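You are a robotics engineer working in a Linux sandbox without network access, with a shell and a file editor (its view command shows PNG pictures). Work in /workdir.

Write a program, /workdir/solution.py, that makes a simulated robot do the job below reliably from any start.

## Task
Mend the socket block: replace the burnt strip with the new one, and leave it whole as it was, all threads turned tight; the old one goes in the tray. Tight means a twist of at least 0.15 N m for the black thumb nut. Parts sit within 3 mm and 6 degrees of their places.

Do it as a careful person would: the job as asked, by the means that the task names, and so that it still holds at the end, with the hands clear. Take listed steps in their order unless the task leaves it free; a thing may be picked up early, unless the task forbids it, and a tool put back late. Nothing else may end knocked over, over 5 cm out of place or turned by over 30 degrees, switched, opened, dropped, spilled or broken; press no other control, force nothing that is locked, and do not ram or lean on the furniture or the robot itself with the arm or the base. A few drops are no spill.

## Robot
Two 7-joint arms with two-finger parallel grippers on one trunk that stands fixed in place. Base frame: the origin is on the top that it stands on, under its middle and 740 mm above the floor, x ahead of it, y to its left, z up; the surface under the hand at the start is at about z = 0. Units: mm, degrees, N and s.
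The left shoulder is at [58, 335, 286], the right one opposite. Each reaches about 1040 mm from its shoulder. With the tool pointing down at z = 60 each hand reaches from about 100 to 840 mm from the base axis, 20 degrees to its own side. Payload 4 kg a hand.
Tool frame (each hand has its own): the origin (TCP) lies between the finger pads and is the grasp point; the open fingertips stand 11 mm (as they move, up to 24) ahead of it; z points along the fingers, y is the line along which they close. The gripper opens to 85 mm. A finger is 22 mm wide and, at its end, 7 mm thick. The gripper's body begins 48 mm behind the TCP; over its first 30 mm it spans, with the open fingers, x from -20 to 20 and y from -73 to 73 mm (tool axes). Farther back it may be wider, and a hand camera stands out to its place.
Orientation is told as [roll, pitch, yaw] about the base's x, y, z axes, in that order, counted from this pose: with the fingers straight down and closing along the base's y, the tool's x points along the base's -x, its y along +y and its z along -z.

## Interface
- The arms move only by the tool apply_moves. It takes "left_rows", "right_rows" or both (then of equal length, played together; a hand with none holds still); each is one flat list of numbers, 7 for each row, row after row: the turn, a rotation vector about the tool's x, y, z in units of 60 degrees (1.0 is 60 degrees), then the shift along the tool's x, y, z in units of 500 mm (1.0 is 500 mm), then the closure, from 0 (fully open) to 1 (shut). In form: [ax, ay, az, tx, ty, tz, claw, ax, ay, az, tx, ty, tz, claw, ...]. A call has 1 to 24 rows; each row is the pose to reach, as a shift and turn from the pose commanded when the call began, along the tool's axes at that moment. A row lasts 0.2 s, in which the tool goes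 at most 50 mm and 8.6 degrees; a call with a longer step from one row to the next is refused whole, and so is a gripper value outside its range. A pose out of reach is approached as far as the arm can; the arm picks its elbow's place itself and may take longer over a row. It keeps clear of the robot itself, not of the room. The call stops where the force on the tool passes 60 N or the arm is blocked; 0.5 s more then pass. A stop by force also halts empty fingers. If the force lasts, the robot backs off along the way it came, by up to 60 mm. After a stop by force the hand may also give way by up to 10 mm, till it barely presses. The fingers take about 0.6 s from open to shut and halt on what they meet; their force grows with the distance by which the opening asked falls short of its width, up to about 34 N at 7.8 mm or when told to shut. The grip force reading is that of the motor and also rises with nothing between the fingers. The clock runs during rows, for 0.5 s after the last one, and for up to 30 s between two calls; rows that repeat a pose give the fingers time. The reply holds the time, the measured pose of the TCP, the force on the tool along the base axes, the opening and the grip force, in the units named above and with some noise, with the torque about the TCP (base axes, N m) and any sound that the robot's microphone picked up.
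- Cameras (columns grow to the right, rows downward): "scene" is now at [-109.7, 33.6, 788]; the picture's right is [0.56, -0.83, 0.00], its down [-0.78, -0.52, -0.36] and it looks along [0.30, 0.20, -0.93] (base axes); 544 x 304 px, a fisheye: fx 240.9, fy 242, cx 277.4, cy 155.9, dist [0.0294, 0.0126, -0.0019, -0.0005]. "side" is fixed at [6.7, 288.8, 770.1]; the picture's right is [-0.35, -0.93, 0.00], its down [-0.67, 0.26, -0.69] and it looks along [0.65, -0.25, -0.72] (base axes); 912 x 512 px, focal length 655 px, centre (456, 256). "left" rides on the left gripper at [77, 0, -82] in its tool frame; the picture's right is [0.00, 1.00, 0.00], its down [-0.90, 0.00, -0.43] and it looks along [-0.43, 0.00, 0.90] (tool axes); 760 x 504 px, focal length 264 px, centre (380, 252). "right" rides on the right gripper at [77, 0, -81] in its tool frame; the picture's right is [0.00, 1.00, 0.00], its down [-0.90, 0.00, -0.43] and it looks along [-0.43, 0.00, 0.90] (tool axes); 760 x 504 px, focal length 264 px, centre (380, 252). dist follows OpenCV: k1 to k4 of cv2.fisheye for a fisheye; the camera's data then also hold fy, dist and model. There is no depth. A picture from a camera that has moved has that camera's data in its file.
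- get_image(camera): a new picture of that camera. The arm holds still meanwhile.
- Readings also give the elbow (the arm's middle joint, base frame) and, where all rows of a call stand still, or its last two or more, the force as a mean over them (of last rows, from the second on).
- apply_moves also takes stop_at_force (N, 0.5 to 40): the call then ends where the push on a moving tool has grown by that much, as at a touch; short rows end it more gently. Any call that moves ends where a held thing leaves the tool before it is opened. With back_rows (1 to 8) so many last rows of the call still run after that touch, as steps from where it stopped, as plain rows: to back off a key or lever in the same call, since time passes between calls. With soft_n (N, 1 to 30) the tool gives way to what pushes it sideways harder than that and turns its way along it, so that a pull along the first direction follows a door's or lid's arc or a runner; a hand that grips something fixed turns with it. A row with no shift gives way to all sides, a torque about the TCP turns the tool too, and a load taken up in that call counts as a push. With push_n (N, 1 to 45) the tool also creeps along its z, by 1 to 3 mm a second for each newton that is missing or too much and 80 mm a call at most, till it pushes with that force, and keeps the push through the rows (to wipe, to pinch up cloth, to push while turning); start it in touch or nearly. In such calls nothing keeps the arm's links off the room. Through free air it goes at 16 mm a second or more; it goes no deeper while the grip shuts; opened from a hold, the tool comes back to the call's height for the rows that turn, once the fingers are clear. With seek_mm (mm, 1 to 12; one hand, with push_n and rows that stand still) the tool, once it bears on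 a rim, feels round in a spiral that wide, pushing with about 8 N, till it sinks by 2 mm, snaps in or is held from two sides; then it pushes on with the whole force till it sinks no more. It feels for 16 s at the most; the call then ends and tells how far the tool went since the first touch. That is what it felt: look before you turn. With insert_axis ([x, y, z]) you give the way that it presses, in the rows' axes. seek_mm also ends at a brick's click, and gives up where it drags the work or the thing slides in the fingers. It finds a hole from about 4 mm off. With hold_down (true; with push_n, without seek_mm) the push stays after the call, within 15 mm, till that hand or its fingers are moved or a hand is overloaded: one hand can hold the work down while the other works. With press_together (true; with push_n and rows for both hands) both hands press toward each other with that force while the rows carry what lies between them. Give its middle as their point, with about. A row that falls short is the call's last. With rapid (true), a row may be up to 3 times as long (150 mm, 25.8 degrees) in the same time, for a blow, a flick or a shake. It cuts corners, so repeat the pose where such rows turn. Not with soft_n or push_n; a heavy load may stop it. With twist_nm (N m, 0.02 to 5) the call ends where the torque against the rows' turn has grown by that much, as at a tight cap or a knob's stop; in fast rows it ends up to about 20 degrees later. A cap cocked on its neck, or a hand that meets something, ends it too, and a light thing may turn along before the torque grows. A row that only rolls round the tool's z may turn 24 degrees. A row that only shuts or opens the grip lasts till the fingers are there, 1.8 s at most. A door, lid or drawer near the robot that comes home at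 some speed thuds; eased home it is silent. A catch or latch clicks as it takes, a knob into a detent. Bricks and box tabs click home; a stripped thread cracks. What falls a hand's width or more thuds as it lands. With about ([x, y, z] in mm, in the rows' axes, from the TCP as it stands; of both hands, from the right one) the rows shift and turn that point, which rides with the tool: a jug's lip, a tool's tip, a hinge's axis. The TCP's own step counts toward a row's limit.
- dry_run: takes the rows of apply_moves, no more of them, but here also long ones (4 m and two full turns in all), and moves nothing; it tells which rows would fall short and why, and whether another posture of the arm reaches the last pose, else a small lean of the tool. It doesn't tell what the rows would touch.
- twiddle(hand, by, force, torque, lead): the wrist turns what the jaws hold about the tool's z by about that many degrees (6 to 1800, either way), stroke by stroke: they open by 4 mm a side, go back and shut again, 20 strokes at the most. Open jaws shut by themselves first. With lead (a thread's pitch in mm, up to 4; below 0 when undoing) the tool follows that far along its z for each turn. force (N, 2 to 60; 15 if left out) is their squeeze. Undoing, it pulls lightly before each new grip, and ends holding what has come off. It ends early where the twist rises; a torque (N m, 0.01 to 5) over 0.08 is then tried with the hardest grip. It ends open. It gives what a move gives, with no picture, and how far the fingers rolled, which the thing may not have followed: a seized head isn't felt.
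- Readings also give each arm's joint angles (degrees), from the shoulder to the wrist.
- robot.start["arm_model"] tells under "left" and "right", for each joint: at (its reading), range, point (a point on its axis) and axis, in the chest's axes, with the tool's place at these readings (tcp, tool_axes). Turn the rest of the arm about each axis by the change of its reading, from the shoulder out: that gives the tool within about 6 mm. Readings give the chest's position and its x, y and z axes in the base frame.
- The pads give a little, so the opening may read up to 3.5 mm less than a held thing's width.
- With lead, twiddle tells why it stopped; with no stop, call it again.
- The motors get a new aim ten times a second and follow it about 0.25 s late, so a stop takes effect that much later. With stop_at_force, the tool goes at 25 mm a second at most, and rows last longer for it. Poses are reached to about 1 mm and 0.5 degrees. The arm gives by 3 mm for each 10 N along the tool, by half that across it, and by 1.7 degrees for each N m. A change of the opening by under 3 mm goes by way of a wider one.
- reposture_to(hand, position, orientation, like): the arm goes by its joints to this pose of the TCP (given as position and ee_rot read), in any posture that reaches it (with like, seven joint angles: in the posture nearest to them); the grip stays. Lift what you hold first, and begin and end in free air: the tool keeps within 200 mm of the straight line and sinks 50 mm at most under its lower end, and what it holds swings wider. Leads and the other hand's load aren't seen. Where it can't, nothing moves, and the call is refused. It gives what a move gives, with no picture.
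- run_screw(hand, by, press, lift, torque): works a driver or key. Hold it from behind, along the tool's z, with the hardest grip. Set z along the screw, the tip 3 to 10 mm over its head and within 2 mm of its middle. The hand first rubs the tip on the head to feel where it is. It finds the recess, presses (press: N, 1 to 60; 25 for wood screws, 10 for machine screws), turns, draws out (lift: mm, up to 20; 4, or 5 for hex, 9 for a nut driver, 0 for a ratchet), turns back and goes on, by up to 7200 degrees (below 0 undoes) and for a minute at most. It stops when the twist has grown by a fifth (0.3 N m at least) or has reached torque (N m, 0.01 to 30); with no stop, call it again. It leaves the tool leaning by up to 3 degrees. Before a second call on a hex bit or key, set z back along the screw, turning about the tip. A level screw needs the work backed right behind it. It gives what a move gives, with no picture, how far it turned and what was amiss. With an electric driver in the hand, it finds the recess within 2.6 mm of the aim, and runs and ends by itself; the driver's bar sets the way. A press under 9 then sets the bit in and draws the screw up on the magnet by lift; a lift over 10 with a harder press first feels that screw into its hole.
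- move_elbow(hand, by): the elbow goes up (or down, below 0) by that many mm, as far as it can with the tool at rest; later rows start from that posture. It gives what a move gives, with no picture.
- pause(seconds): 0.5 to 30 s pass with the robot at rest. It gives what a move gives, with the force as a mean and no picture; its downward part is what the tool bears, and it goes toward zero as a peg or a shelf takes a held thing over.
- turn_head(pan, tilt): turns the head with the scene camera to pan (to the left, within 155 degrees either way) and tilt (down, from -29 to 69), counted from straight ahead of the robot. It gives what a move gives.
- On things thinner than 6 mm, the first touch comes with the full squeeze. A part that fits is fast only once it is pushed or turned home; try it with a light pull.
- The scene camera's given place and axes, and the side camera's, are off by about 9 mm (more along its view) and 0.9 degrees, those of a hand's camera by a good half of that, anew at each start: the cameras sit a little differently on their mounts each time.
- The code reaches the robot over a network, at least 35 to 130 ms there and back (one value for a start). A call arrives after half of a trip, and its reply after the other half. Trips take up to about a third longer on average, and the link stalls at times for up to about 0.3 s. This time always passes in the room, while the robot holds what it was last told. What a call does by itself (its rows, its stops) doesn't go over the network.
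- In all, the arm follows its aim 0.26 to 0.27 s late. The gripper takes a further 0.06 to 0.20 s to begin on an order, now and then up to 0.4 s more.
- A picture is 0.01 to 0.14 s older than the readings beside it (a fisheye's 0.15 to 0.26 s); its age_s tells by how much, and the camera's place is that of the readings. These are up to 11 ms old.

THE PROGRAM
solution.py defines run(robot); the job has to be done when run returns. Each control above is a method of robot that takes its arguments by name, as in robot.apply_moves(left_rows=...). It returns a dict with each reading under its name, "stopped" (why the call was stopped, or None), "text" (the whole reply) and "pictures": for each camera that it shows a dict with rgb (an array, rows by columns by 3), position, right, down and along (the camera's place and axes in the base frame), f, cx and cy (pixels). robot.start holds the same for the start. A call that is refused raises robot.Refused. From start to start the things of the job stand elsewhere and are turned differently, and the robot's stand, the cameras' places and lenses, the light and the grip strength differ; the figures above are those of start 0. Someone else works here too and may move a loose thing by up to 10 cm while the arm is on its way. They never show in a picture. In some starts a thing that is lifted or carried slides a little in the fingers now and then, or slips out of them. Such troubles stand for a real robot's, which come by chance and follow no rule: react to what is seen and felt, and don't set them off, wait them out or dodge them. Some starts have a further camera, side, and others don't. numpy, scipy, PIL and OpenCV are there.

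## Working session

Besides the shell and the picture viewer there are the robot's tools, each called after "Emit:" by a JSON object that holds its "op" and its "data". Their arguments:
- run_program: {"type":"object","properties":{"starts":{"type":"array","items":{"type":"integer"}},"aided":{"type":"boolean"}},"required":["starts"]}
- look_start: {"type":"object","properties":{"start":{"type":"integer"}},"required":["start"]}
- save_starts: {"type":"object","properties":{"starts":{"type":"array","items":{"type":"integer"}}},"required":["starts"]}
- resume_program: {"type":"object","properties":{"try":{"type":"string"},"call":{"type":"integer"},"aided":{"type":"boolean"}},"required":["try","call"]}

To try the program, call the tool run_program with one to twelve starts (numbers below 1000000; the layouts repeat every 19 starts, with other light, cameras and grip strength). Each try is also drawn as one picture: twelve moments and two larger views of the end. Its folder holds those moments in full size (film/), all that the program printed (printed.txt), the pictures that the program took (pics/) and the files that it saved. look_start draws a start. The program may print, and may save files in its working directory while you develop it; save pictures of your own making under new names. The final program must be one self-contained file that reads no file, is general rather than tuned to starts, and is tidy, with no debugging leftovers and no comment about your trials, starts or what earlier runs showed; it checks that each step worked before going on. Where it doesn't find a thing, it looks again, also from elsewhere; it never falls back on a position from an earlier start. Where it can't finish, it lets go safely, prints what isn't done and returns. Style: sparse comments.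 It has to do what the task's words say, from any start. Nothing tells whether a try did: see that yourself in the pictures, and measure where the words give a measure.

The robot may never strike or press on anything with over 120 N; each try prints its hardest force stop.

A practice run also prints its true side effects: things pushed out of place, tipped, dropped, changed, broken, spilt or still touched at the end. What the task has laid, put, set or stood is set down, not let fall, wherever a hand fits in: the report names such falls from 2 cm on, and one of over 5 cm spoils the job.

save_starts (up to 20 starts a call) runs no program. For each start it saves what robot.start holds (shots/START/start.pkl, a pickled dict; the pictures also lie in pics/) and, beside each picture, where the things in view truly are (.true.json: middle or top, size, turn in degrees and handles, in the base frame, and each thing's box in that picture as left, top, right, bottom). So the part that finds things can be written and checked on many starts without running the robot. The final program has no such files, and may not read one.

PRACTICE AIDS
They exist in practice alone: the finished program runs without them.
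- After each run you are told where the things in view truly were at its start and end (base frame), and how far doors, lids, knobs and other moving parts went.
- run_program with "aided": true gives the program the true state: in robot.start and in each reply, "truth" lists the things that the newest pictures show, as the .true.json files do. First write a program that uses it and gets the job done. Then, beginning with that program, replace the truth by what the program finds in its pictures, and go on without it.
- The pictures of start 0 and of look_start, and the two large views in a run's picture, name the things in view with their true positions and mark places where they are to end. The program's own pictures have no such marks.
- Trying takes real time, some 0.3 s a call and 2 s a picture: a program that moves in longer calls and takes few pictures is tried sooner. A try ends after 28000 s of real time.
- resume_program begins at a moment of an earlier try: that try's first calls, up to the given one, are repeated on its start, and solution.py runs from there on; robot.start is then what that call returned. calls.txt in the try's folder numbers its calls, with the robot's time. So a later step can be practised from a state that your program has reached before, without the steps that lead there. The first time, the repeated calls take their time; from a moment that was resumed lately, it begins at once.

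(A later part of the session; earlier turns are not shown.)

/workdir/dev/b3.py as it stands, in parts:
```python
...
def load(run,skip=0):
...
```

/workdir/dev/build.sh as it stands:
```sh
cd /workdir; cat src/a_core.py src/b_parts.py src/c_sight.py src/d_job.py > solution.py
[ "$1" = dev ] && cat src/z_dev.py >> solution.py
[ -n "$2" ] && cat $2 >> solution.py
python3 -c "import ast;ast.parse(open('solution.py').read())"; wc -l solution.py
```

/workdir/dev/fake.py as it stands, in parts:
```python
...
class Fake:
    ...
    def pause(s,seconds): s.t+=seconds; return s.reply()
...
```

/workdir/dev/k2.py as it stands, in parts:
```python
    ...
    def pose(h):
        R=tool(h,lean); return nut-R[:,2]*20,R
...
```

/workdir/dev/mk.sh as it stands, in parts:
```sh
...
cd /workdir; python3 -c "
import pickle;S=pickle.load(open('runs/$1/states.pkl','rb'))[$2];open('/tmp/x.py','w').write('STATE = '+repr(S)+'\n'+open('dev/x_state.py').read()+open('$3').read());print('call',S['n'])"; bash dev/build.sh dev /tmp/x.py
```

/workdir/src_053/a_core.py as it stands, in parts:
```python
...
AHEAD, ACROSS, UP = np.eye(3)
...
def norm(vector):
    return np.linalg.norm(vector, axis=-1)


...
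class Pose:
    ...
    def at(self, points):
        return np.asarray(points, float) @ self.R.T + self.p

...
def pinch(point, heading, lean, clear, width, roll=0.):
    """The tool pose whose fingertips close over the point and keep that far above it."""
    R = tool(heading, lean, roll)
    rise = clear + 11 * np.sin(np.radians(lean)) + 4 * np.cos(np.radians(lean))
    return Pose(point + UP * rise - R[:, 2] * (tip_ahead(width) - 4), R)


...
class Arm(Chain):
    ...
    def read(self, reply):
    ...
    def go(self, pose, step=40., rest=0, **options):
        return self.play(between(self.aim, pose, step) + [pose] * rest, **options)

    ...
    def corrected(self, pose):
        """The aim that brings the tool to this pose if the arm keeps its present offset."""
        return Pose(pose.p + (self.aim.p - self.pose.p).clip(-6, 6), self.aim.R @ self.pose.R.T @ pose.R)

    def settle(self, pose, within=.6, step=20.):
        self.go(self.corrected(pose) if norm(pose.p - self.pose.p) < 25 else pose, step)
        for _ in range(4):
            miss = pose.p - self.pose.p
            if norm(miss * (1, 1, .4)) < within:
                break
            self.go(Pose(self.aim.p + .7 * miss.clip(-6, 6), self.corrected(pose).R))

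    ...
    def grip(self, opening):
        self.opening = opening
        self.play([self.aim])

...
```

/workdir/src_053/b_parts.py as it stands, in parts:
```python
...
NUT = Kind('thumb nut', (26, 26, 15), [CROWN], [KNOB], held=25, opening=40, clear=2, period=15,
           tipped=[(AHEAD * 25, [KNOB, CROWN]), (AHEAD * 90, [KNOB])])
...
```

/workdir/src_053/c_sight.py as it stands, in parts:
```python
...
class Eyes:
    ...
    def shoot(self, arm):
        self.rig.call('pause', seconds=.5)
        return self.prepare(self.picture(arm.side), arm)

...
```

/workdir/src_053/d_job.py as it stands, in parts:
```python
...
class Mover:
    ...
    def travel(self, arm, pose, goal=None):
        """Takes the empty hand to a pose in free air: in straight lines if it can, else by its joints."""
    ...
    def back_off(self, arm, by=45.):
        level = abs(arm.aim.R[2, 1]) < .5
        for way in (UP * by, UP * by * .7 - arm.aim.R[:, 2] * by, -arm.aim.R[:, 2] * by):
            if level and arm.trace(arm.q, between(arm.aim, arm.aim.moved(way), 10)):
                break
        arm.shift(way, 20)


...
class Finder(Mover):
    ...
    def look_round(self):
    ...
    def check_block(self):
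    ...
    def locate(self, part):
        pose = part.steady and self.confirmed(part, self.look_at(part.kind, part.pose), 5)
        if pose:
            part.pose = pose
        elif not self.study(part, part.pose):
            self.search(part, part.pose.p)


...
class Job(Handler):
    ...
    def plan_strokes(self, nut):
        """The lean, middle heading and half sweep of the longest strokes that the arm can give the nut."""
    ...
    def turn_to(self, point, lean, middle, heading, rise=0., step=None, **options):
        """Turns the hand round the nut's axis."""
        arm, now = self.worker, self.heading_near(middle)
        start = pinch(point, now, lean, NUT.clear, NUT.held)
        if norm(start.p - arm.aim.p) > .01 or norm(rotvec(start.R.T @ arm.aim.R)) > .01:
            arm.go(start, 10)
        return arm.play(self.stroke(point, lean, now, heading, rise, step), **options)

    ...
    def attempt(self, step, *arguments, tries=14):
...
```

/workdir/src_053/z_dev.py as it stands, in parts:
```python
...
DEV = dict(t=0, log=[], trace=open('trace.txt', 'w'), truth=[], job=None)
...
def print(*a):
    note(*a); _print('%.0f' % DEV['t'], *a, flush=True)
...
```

```bash
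cd /workdir; cmp solution.py src_053/solution_clean.py && echo same; ls runs/055_start167 | head; tail -75 runs/055_start167/calls.txt | cut -c1-170; cat dev/x_nut.py | head -40
```

```text
same
calls.txt
film
film.png
pics
printed.txt
solution.py
784 1242.3 s apply_moves
785 1245.8 s apply_moves
786 1247.3 s apply_moves
787 1250.7 s apply_moves
788 1251.7 s apply_moves
789 1255.1 s apply_moves
790 1256.3 s apply_moves
791 1259.7 s apply_moves
792 1260.7 s apply_moves
793 1264.1 s apply_moves
794 1265.5 s apply_moves
795 1268.9 s apply_moves
796 1269.9 s apply_moves
797 1273.3 s apply_moves
798 1274.3 s apply_moves
799 1278.0 s apply_moves
800 1279.2 s apply_moves
801 1282.6 s apply_moves
802 1283.8 s apply_moves
803 1287.4 s apply_moves
804 1288.6 s apply_moves
805 1292.1 s apply_moves
806 1293.5 s apply_moves
807 1296.9 s apply_moves
808 1298.1 s apply_moves
809 1301.5 s apply_moves
810 1302.7 s apply_moves
811 1306.2 s apply_moves
812 1307.3 s apply_moves
813 1310.8 s apply_moves
814 1312.2 s apply_moves
815 1315.7 s apply_moves
816 1316.7 s apply_moves
817 1320.1 s apply_moves
818 1321.1 s apply_moves
819 1324.7 s apply_moves
820 1326.1 s apply_moves
821 1329.5 s apply_moves
822 1330.5 s apply_moves
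823 1333.9 s apply_moves
824 1335.1 s apply_moves
825 1340.2 s apply_moves
826 1341.5 s apply_moves
827 1344.9 s apply_moves
828 1346.1 s apply_moves
829 1351.2 s apply_moves
830 1352.6 s apply_moves
831 1356.0 s apply_moves
832 1357.2 s apply_moves
833 1361.8 s apply_moves
834 1362.8 s apply_moves
835 1363.7 s apply_moves
836 1366.6 s apply_moves
837 1367.8 s apply_moves
838 1368.6 s apply_moves
839 1369.4 s apply_moves
840 1370.2 s apply_moves
841 1371.1 s apply_moves
842 1371.9 s apply_moves
843 1372.7 s apply_moves
844 1373.6 s apply_moves
845 1374.4 s apply_moves
846 1375.2 s apply_moves
847 1376.5 s apply_moves
848 1377.7 s apply_moves
849 1378.8 s apply_moves
850 1380.0 s apply_moves
851 1381.1 s pause
852 1381.2 s get_image
853 1382.3 s apply_moves
854 1383.4 s pause
855 1383.4 s get_image
856 1384.6 s apply_moves
857 1388.0 s reposture_to
858 1388.8 s apply_moves
def run(robot):
    job = Job(robot); job.find_block(); job.look_round()
    arm = job.worker; nut = job.nuts[1]; job.check_block(); job.locate(nut)
    point = job.block.at(nut.home.p); lean, middle, half = job.plan_strokes(nut)
    def yaw():
        c = [t for t in DEV['last'].get('truth', []) if 'thumb' in t['name']]
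        return min(c, key=lambda t: norm(np.array(t['centre']) - point))['yaw'] if c else None
    arm.opening = NUT.opening
    job.travel(arm, pinch(point + UP * 30, middle, lean, NUT.clear, NUT.held))
    arm.settle(pinch(point + UP * 18, middle, lean, NUT.clear, NUT.held), .8)
    arm.go(arm.corrected(pinch(point, middle, lean, NUT.clear, NUT.held)), 5, stop_at_force=8)
    h = middle
    def flats():
        nonlocal h
        for k in range(5):
            arm.grip(0.)
            if arm.width < 24.5: break
            job.regrip(point, lean, middle, h + 11); h += 11
        print('grip', arm.width, arm.squeeze, 'yaw', yaw())
    def sweep(step, n, pauses):
        nonlocal h
        for k in range(n):
            h += step; arm.go(pinch(point, h, lean, NUT.clear, NUT.held)); tq = [arm.torque[2]]
            for _ in range(pauses):
                job.rig.call('pause', seconds=.5); tq.append(arm.torque[2])
            print('h %.0f w %.1f yaw %s' % (facing(arm.pose), arm.width, yaw()), ' '.join('%.2f' % v for v in tq))
    flats(); sweep(3, 16, 1)
    print('tighten'); sweep(-4, 22, 2)
    print('relax'); sweep(-2, 1, 14)
    job.regrip(point, lean, middle, h); job.rig.call('pause', seconds=20); job.eyes.shoot(arm); print('after rest', yaw())
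    flats(); sweep(3, 14, 1)
    arm.grip(40.); job.back_off(arm)
```

View /workdir/runs/055_start167/film.png

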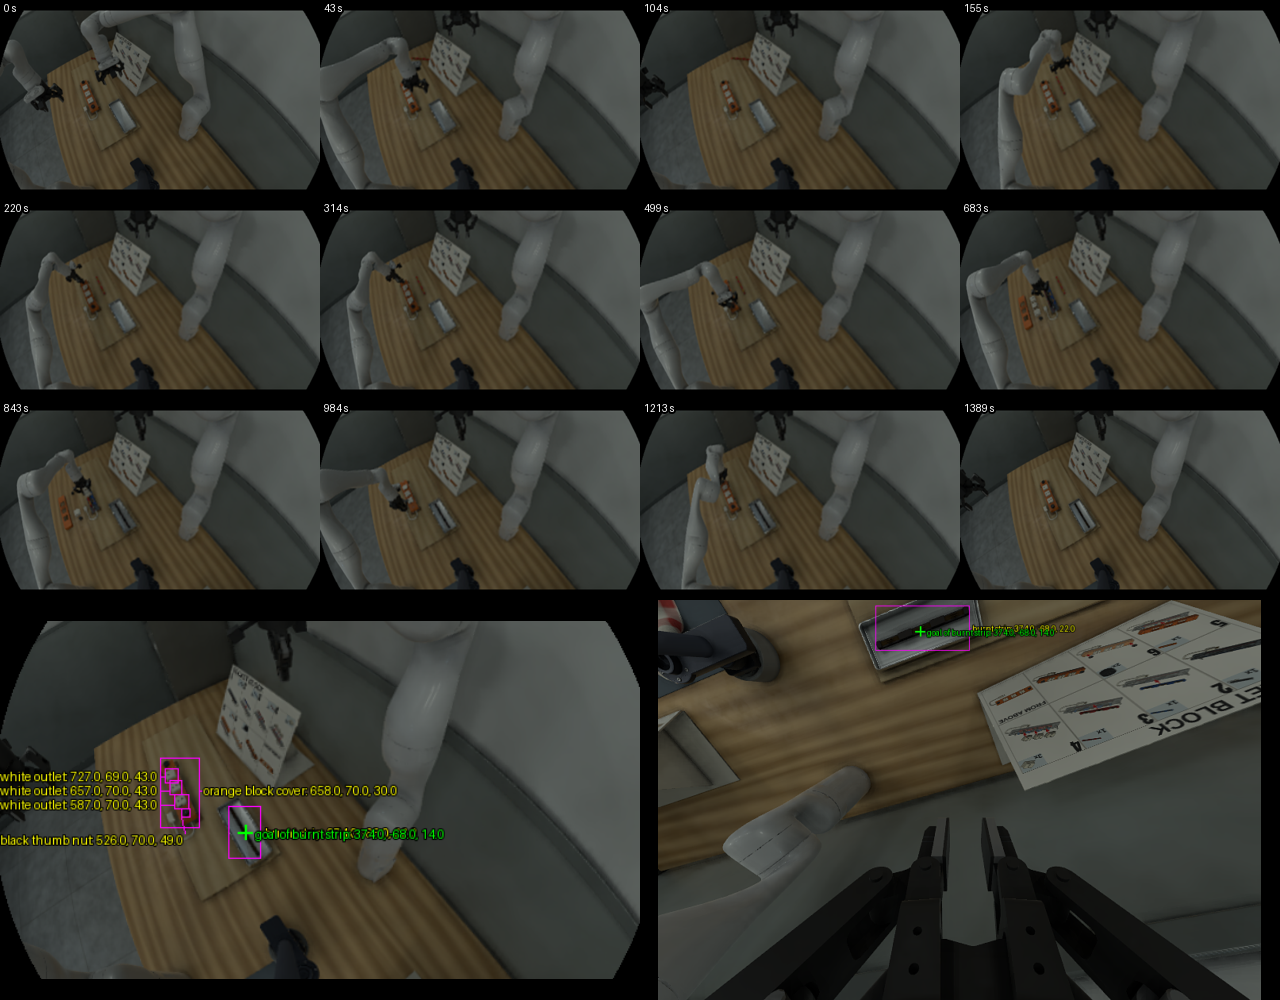

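```bash
cd /workdir; cat > dev/x_tight.py <<'E'

def run(robot):
    job = Job(robot); job.attempt(job.find_block)
    job.search = lambda *a: None
    job.look_round()
    arm = job.worker
    for nut in job.nuts[::-1]:
        job.check_block(); job.locate(nut)
        point = job.block.at(nut.home.p); lean, middle, half = job.plan_strokes(nut)
        def true():
            c = [t for t in DEV['last'].get('truth', []) if 'thumb' in t['name']]
            t = c and min(c, key=lambda t: norm(np.array(t['centre']) - point))
            return (t['yaw'], t['centre'][2]) if c else None
        arm.opening = NUT.opening; h = middle + 30
        job.travel(arm, pinch(point + UP * 30, middle, lean, NUT.clear, NUT.held)); job.turn_to(point + UP * 30, lean, middle, h)
        arm.settle(pinch(point + UP * 18, h, lean, NUT.clear, NUT.held), .8); job.eyes.shoot(arm)
        arm.go(arm.corrected(pinch(point, h, lean, NUT.clear, NUT.held)), 5, stop_at_force=8)
        arm.grip(0.); out = []
        print('nut', nut.home.p, 'width', arm.width, 'true yaw, z', true())
        for k in range(14):
            h -= 3; arm.go(pinch(point, h, lean, NUT.clear, NUT.held))
            out.append('%.2f@%s' % (arm.torque[2] + np.cross(arm.pose.p - point, arm.force)[2] / 1000, true()[0]))
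        print(' '.join(out))
        arm.grip(40.); job.back_off(arm)
E
bash dev/build.sh dev dev/x_tight.py
```

```text
2080 solution.py
```

Emit:
{"op": "resume_program", "data": {"try": "055_start167", "call": 858, "aided": true}}

```text
start 167: the program crashed; ended at 1389 s after 0 calls; force stops 0; side effects: none; picture: runs/056_start167/film.png
truly, at the start (base frame, mm): new strip middle [1006.0, -147.0, 16.0], turned -131.0 degrees; orange block cover middle [655.0, 70.0, 30.0], turned 180.0 degrees; white outlet middle [725.0, 70.0, 43.0], turned 180.0 degrees; white outlet middle [655.0, 70.0, 43.0], turned 180.0 degrees; white outlet middle [585.0, 70.0, 43.0], turned 180.0 degrees; black thumb nut middle [786.0, 70.0, 49.0], turned -180.0 degrees; black thumb nut middle [524.0, 70.0, 49.0], turned -180.0 degrees; tray top [372.0, -68.0, 14.0], turned 0.0 degrees; tray middle [372.0, -68.0, 21.0], turned -180.0 degrees; socket block leaflet middle [673.0, -288.0, 133.0], turned -174.0 degrees; plywood repair board middle [655.0, 10.0, 8.0], turned -180.0 degrees; grey socket block base middle [630.0, 92.0, 32.0], turned 180.0 degrees
truly, at the end (base frame, mm): new strip middle [657.0, 84.0, 26.0], turned 180.0 degrees; orange block cover middle [658.0, 70.0, 30.0], turned 180.0 degrees; white outlet middle [727.0, 69.0, 43.0], turned 180.0 degrees; white outlet middle [657.0, 70.0, 43.0], turned -180.0 degrees; white outlet middle [587.0, 70.0, 43.0], turned 180.0 degrees; black thumb nut middle [788.0, 69.0, 49.0], turned -166.0 degrees; black thumb nut middle [526.0, 70.0, 49.0], turned 75.0 degrees; burnt strip middle [374.0, -68.0, 22.0], turned 180.0 degrees; tray top [374.0, -68.0, 14.0], turned 0.0 degrees
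Traceback (most recent call last):
  File "solution.py", line 2059, in run
    job = Job(robot); job.attempt(job.find_block)
  File "solution.py", line 2006, in init
    def init(self, robot): DEV['job'] = self; _init(self, robot if isinstance(robot, Spy) else Spy(robot))
                                              ~~~~~^^^^^^^^^^^^^^^^^^^^^^^^^^^^^^^^^^^^^^^^^^^^^^^^^^^^^^^
  File "solution.py", line 1192, in __init__
    super().__init__(robot)
    ~~~~~~~~~~~~~~~~^^^^^^^
  File "solution.py", line 982, in __init__
    self.eyes = Eyes(self.rig)
                ~~~~^^^^^^^^^^
  File "solution.py", line 821, in __init__
    self.prepare(self.first[arm.side], arm)
                 ~~~~~~~~~~^^^^^^^^^^
KeyError: 'left'
```

```bash
cd /workdir; cp src_053/solution_clean.py solution.py; cmp solution.py runs/055_start167/solution.py && echo restored
```

```text
restored
```

```bash
cd /workdir; cmp solution.py src_053/solution_clean.py && echo clean; sed -n 1,20p dev/x_state.py
```

```text
clean

class Resumed:
    def __init__(s, r):
        s.r = r; s.Refused = r.Refused
        s.start = {**r.pause(seconds=.5), **STATE['start'], 'pictures': {c: r.get_image(camera=c)['pictures'][c] for c in ('left', 'right')}}
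    def __getattr__(s, n): return getattr(s.r, n)
def restored(robot):
    P = lambda p: p and Pose(p[0], np.array(p[1]))
    job = Job(Resumed(robot)); job.block = B = P(STATE['block'])
    job.worker, job.helper = sorted(job.rig.arms, key=lambda a: a.side != STATE['worker']); job.share_work(); job.move_block(B)
    L = P(STATE['leaflet']); job.eyes.hidden['leaflet'] = LEAFLET.corners, L; job.solids['leaflet'] = Solid(L.at(LEAFLET.corners), 8)
    job.eyes.mounts = {a: P(STATE['mounts'][a.side]) for a in job.rig.arms}; job.rig.snaps = STATE['snaps']
    for part, (pose, spot, steady) in zip(job.parts, STATE['parts']): part.pose, part.spot, part.steady = P(pose), P(spot), steady
    def bare(points): l = B.local(points); return (l[..., 1] < 330) & (l[..., 1] > -240) & ~((np.abs(l[..., 0] + 135) < 80) & (np.abs(l[..., 1] - 35) < 48)) & ~((np.abs(l[..., 0]) < 162) & (np.abs(l[..., 1]) < 40))
    job.bare = bare
    return job
def truth_near(job, part):
    c = [t for t in DEV['truth'] if NAMES[part.kind.name] in t['name'] and 'centre' in t]
    return min(c, key=lambda t: norm(part.pose.p - t['centre']), default=None)
def tell(job, t): return t and 'at %s yaw %.0f tilt %d' % (job.block.local(t['centre']).round(), wrap(t['yaw'] - job.block.heading), t['tilt'])
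```

```bash
cd /workdir; python3 - <<'E'
import pickle
S=pickle.load(open('runs/047_start156/states.pkl','rb'))[0]
pre='''
MODEL = %r
class Resumed:
    def __init__(s, r):
        s.r = r; s.Refused = r.Refused
        s.start = {**MODEL, **r.pause(seconds=.5), 'pictures': {c: r.get_image(camera=c)['pictures'][c] for c in ('left', 'right', 'scene')}}
    def __getattr__(s, n): return getattr(s.r, n)
'''%S['start']
open('/tmp/x.py','w').write(pre+open('dev/x_tight.py').read().replace('Job(robot)','Job(Resumed(robot))'))
E
bash dev/build.sh dev /tmp/x.py
```

```text
2087 solution.py
```

Emit:
{"op": "resume_program", "data": {"try": "055_start167", "call": 858, "aided": true}}

```text
start 167: the program ran to its end; ended at 1479 s after 84 calls; force stops 0; side effects: none; picture: runs/057_start167/film.png
truly, at the start (base frame, mm): new strip middle [1006.0, -147.0, 16.0], turned -131.0 degrees; orange block cover middle [655.0, 70.0, 30.0], turned 180.0 degrees; white outlet middle [725.0, 70.0, 43.0], turned 180.0 degrees; white outlet middle [655.0, 70.0, 43.0], turned 180.0 degrees; white outlet middle [585.0, 70.0, 43.0], turned 180.0 degrees; black thumb nut middle [786.0, 70.0, 49.0], turned -180.0 degrees; black thumb nut middle [524.0, 70.0, 49.0], turned -180.0 degrees; tray top [372.0, -68.0, 14.0], turned 0.0 degrees; tray middle [372.0, -68.0, 21.0], turned -180.0 degrees; socket block leaflet middle [673.0, -288.0, 133.0], turned -174.0 degrees; plywood repair board middle [655.0, 10.0, 8.0], turned -180.0 degrees; grey socket block base middle [630.0, 92.0, 32.0], turned 180.0 degrees
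truly, at the end (base frame, mm): orange block cover middle [658.0, 71.0, 30.0], turned -180.0 degrees; white outlet middle [728.0, 70.0, 43.0], turned 180.0 degrees; white outlet middle [658.0, 71.0, 43.0], turned -179.0 degrees; white outlet middle [588.0, 71.0, 43.0], turned 180.0 degrees; black thumb nut middle [789.0, 70.0, 49.0], turned 179.0 degrees; black thumb nut middle [527.0, 71.0, 49.0], turned 65.0 degrees; burnt strip middle [374.0, -68.0, 22.0], turned 180.0 degrees; tray top [374.0, -68.0, 14.0], turned 0.0 degrees; grey socket block base middle [633.0, 92.0, 32.0], turned 180.0 degrees; plywood repair board middle [657.0, 10.0, 8.0], turned 180.0 degrees; socket block leaflet middle [673.0, -288.0, 133.0], turned -174.0 degrees; tray middle [374.0, -68.0, 21.0], turned 180.0 degrees
1436 nut [-131.    0.   42.] width 24.6 true yaw, z (75.0, 49.0)
1447 0.47@73.0 0.50@70.0 0.53@68.0 0.55@66.0 0.48@66.0 0.47@66.0 0.26@66.0 0.37@65.0 0.30@65.0 0.24@65.0 0.14@65.0 0.14@65.0 0.06@65.0 0.04@65.0
1465 nut [131.   0.  42.] width 26.0 true yaw, z (-166.0, 49.0)
1476 0.21@-166.0 0.13@-166.0 0.06@-166.0 -0.01@-166.0 -0.09@-166.0 0.19@-166.0 0.40@-167.0 0.40@-169.0 0.50@-172.0 0.50@-174.0 0.61@-177.0 0.59@-179.0 0.59@179.0 0.48@179.0
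```

```bash
cd /workdir; cp src_053/solution_clean.py solution.py; cmp solution.py runs/055_start167/solution.py && echo restored
```

```text
restored
```

View /workdir/runs/055_start168/film.png

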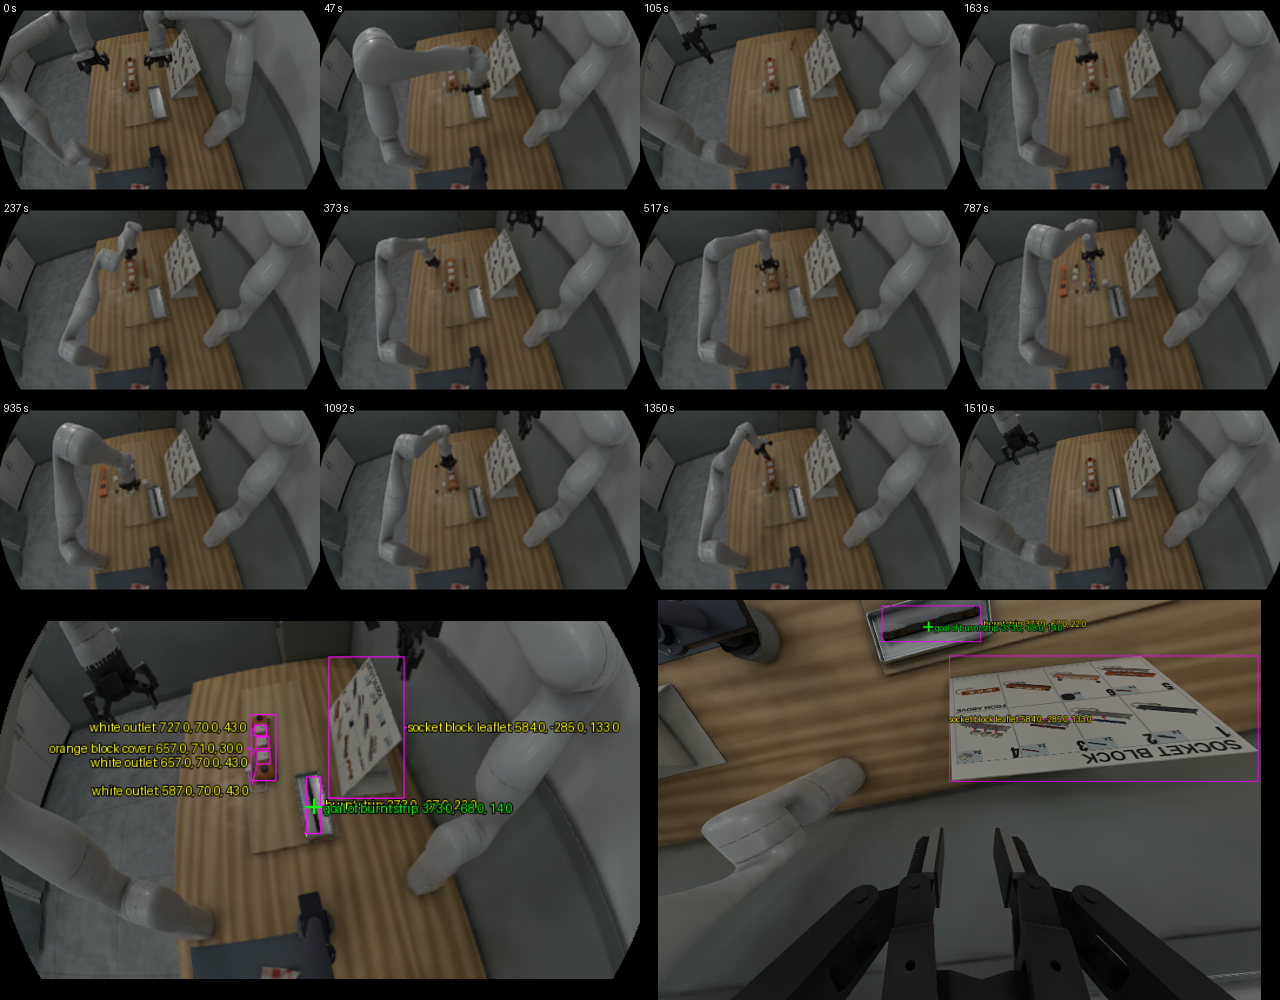

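```bash
cd /workdir; cmp solution.py runs/055_start168/solution.py && echo "solution.py is the tested file"; python3 -m py_compile solution.py && echo compiles; grep -c -E 'DEV|truth|open\(|pickle' solution.py; grep -n '#' solution.py | grep -v -e '-----' | cut -c1-150
```

```text
solution.py is the tested file
compiles
0
386:        # An outlet snaps as it goes home and pops as it comes loose.
457:# Places in the block's frame, whose origin is on the table.
534:# Which of a thing's own three shifts and three turns a fit may change.
723:    # Strips and cover look much alike one outlet further along.
762:        # A bare outline is tried both ways round, has to match much better than marks do, and counts for less.
924:            # A swing that strays too far from the straight line would be replanned by the robot, blind to the room.
1001:        # The room beyond the helper's shoulder is unknown, so that arm stays on this side of it.
1315:        # Close beside the base, a strip can only be nipped by its upper edge.
1790:            # A weak grip slips off the lobes before the nut is firm; then it has to be tight twice over.
1837:        # The shade in the cover's windows would pass for the burnt strip's contacts.
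```

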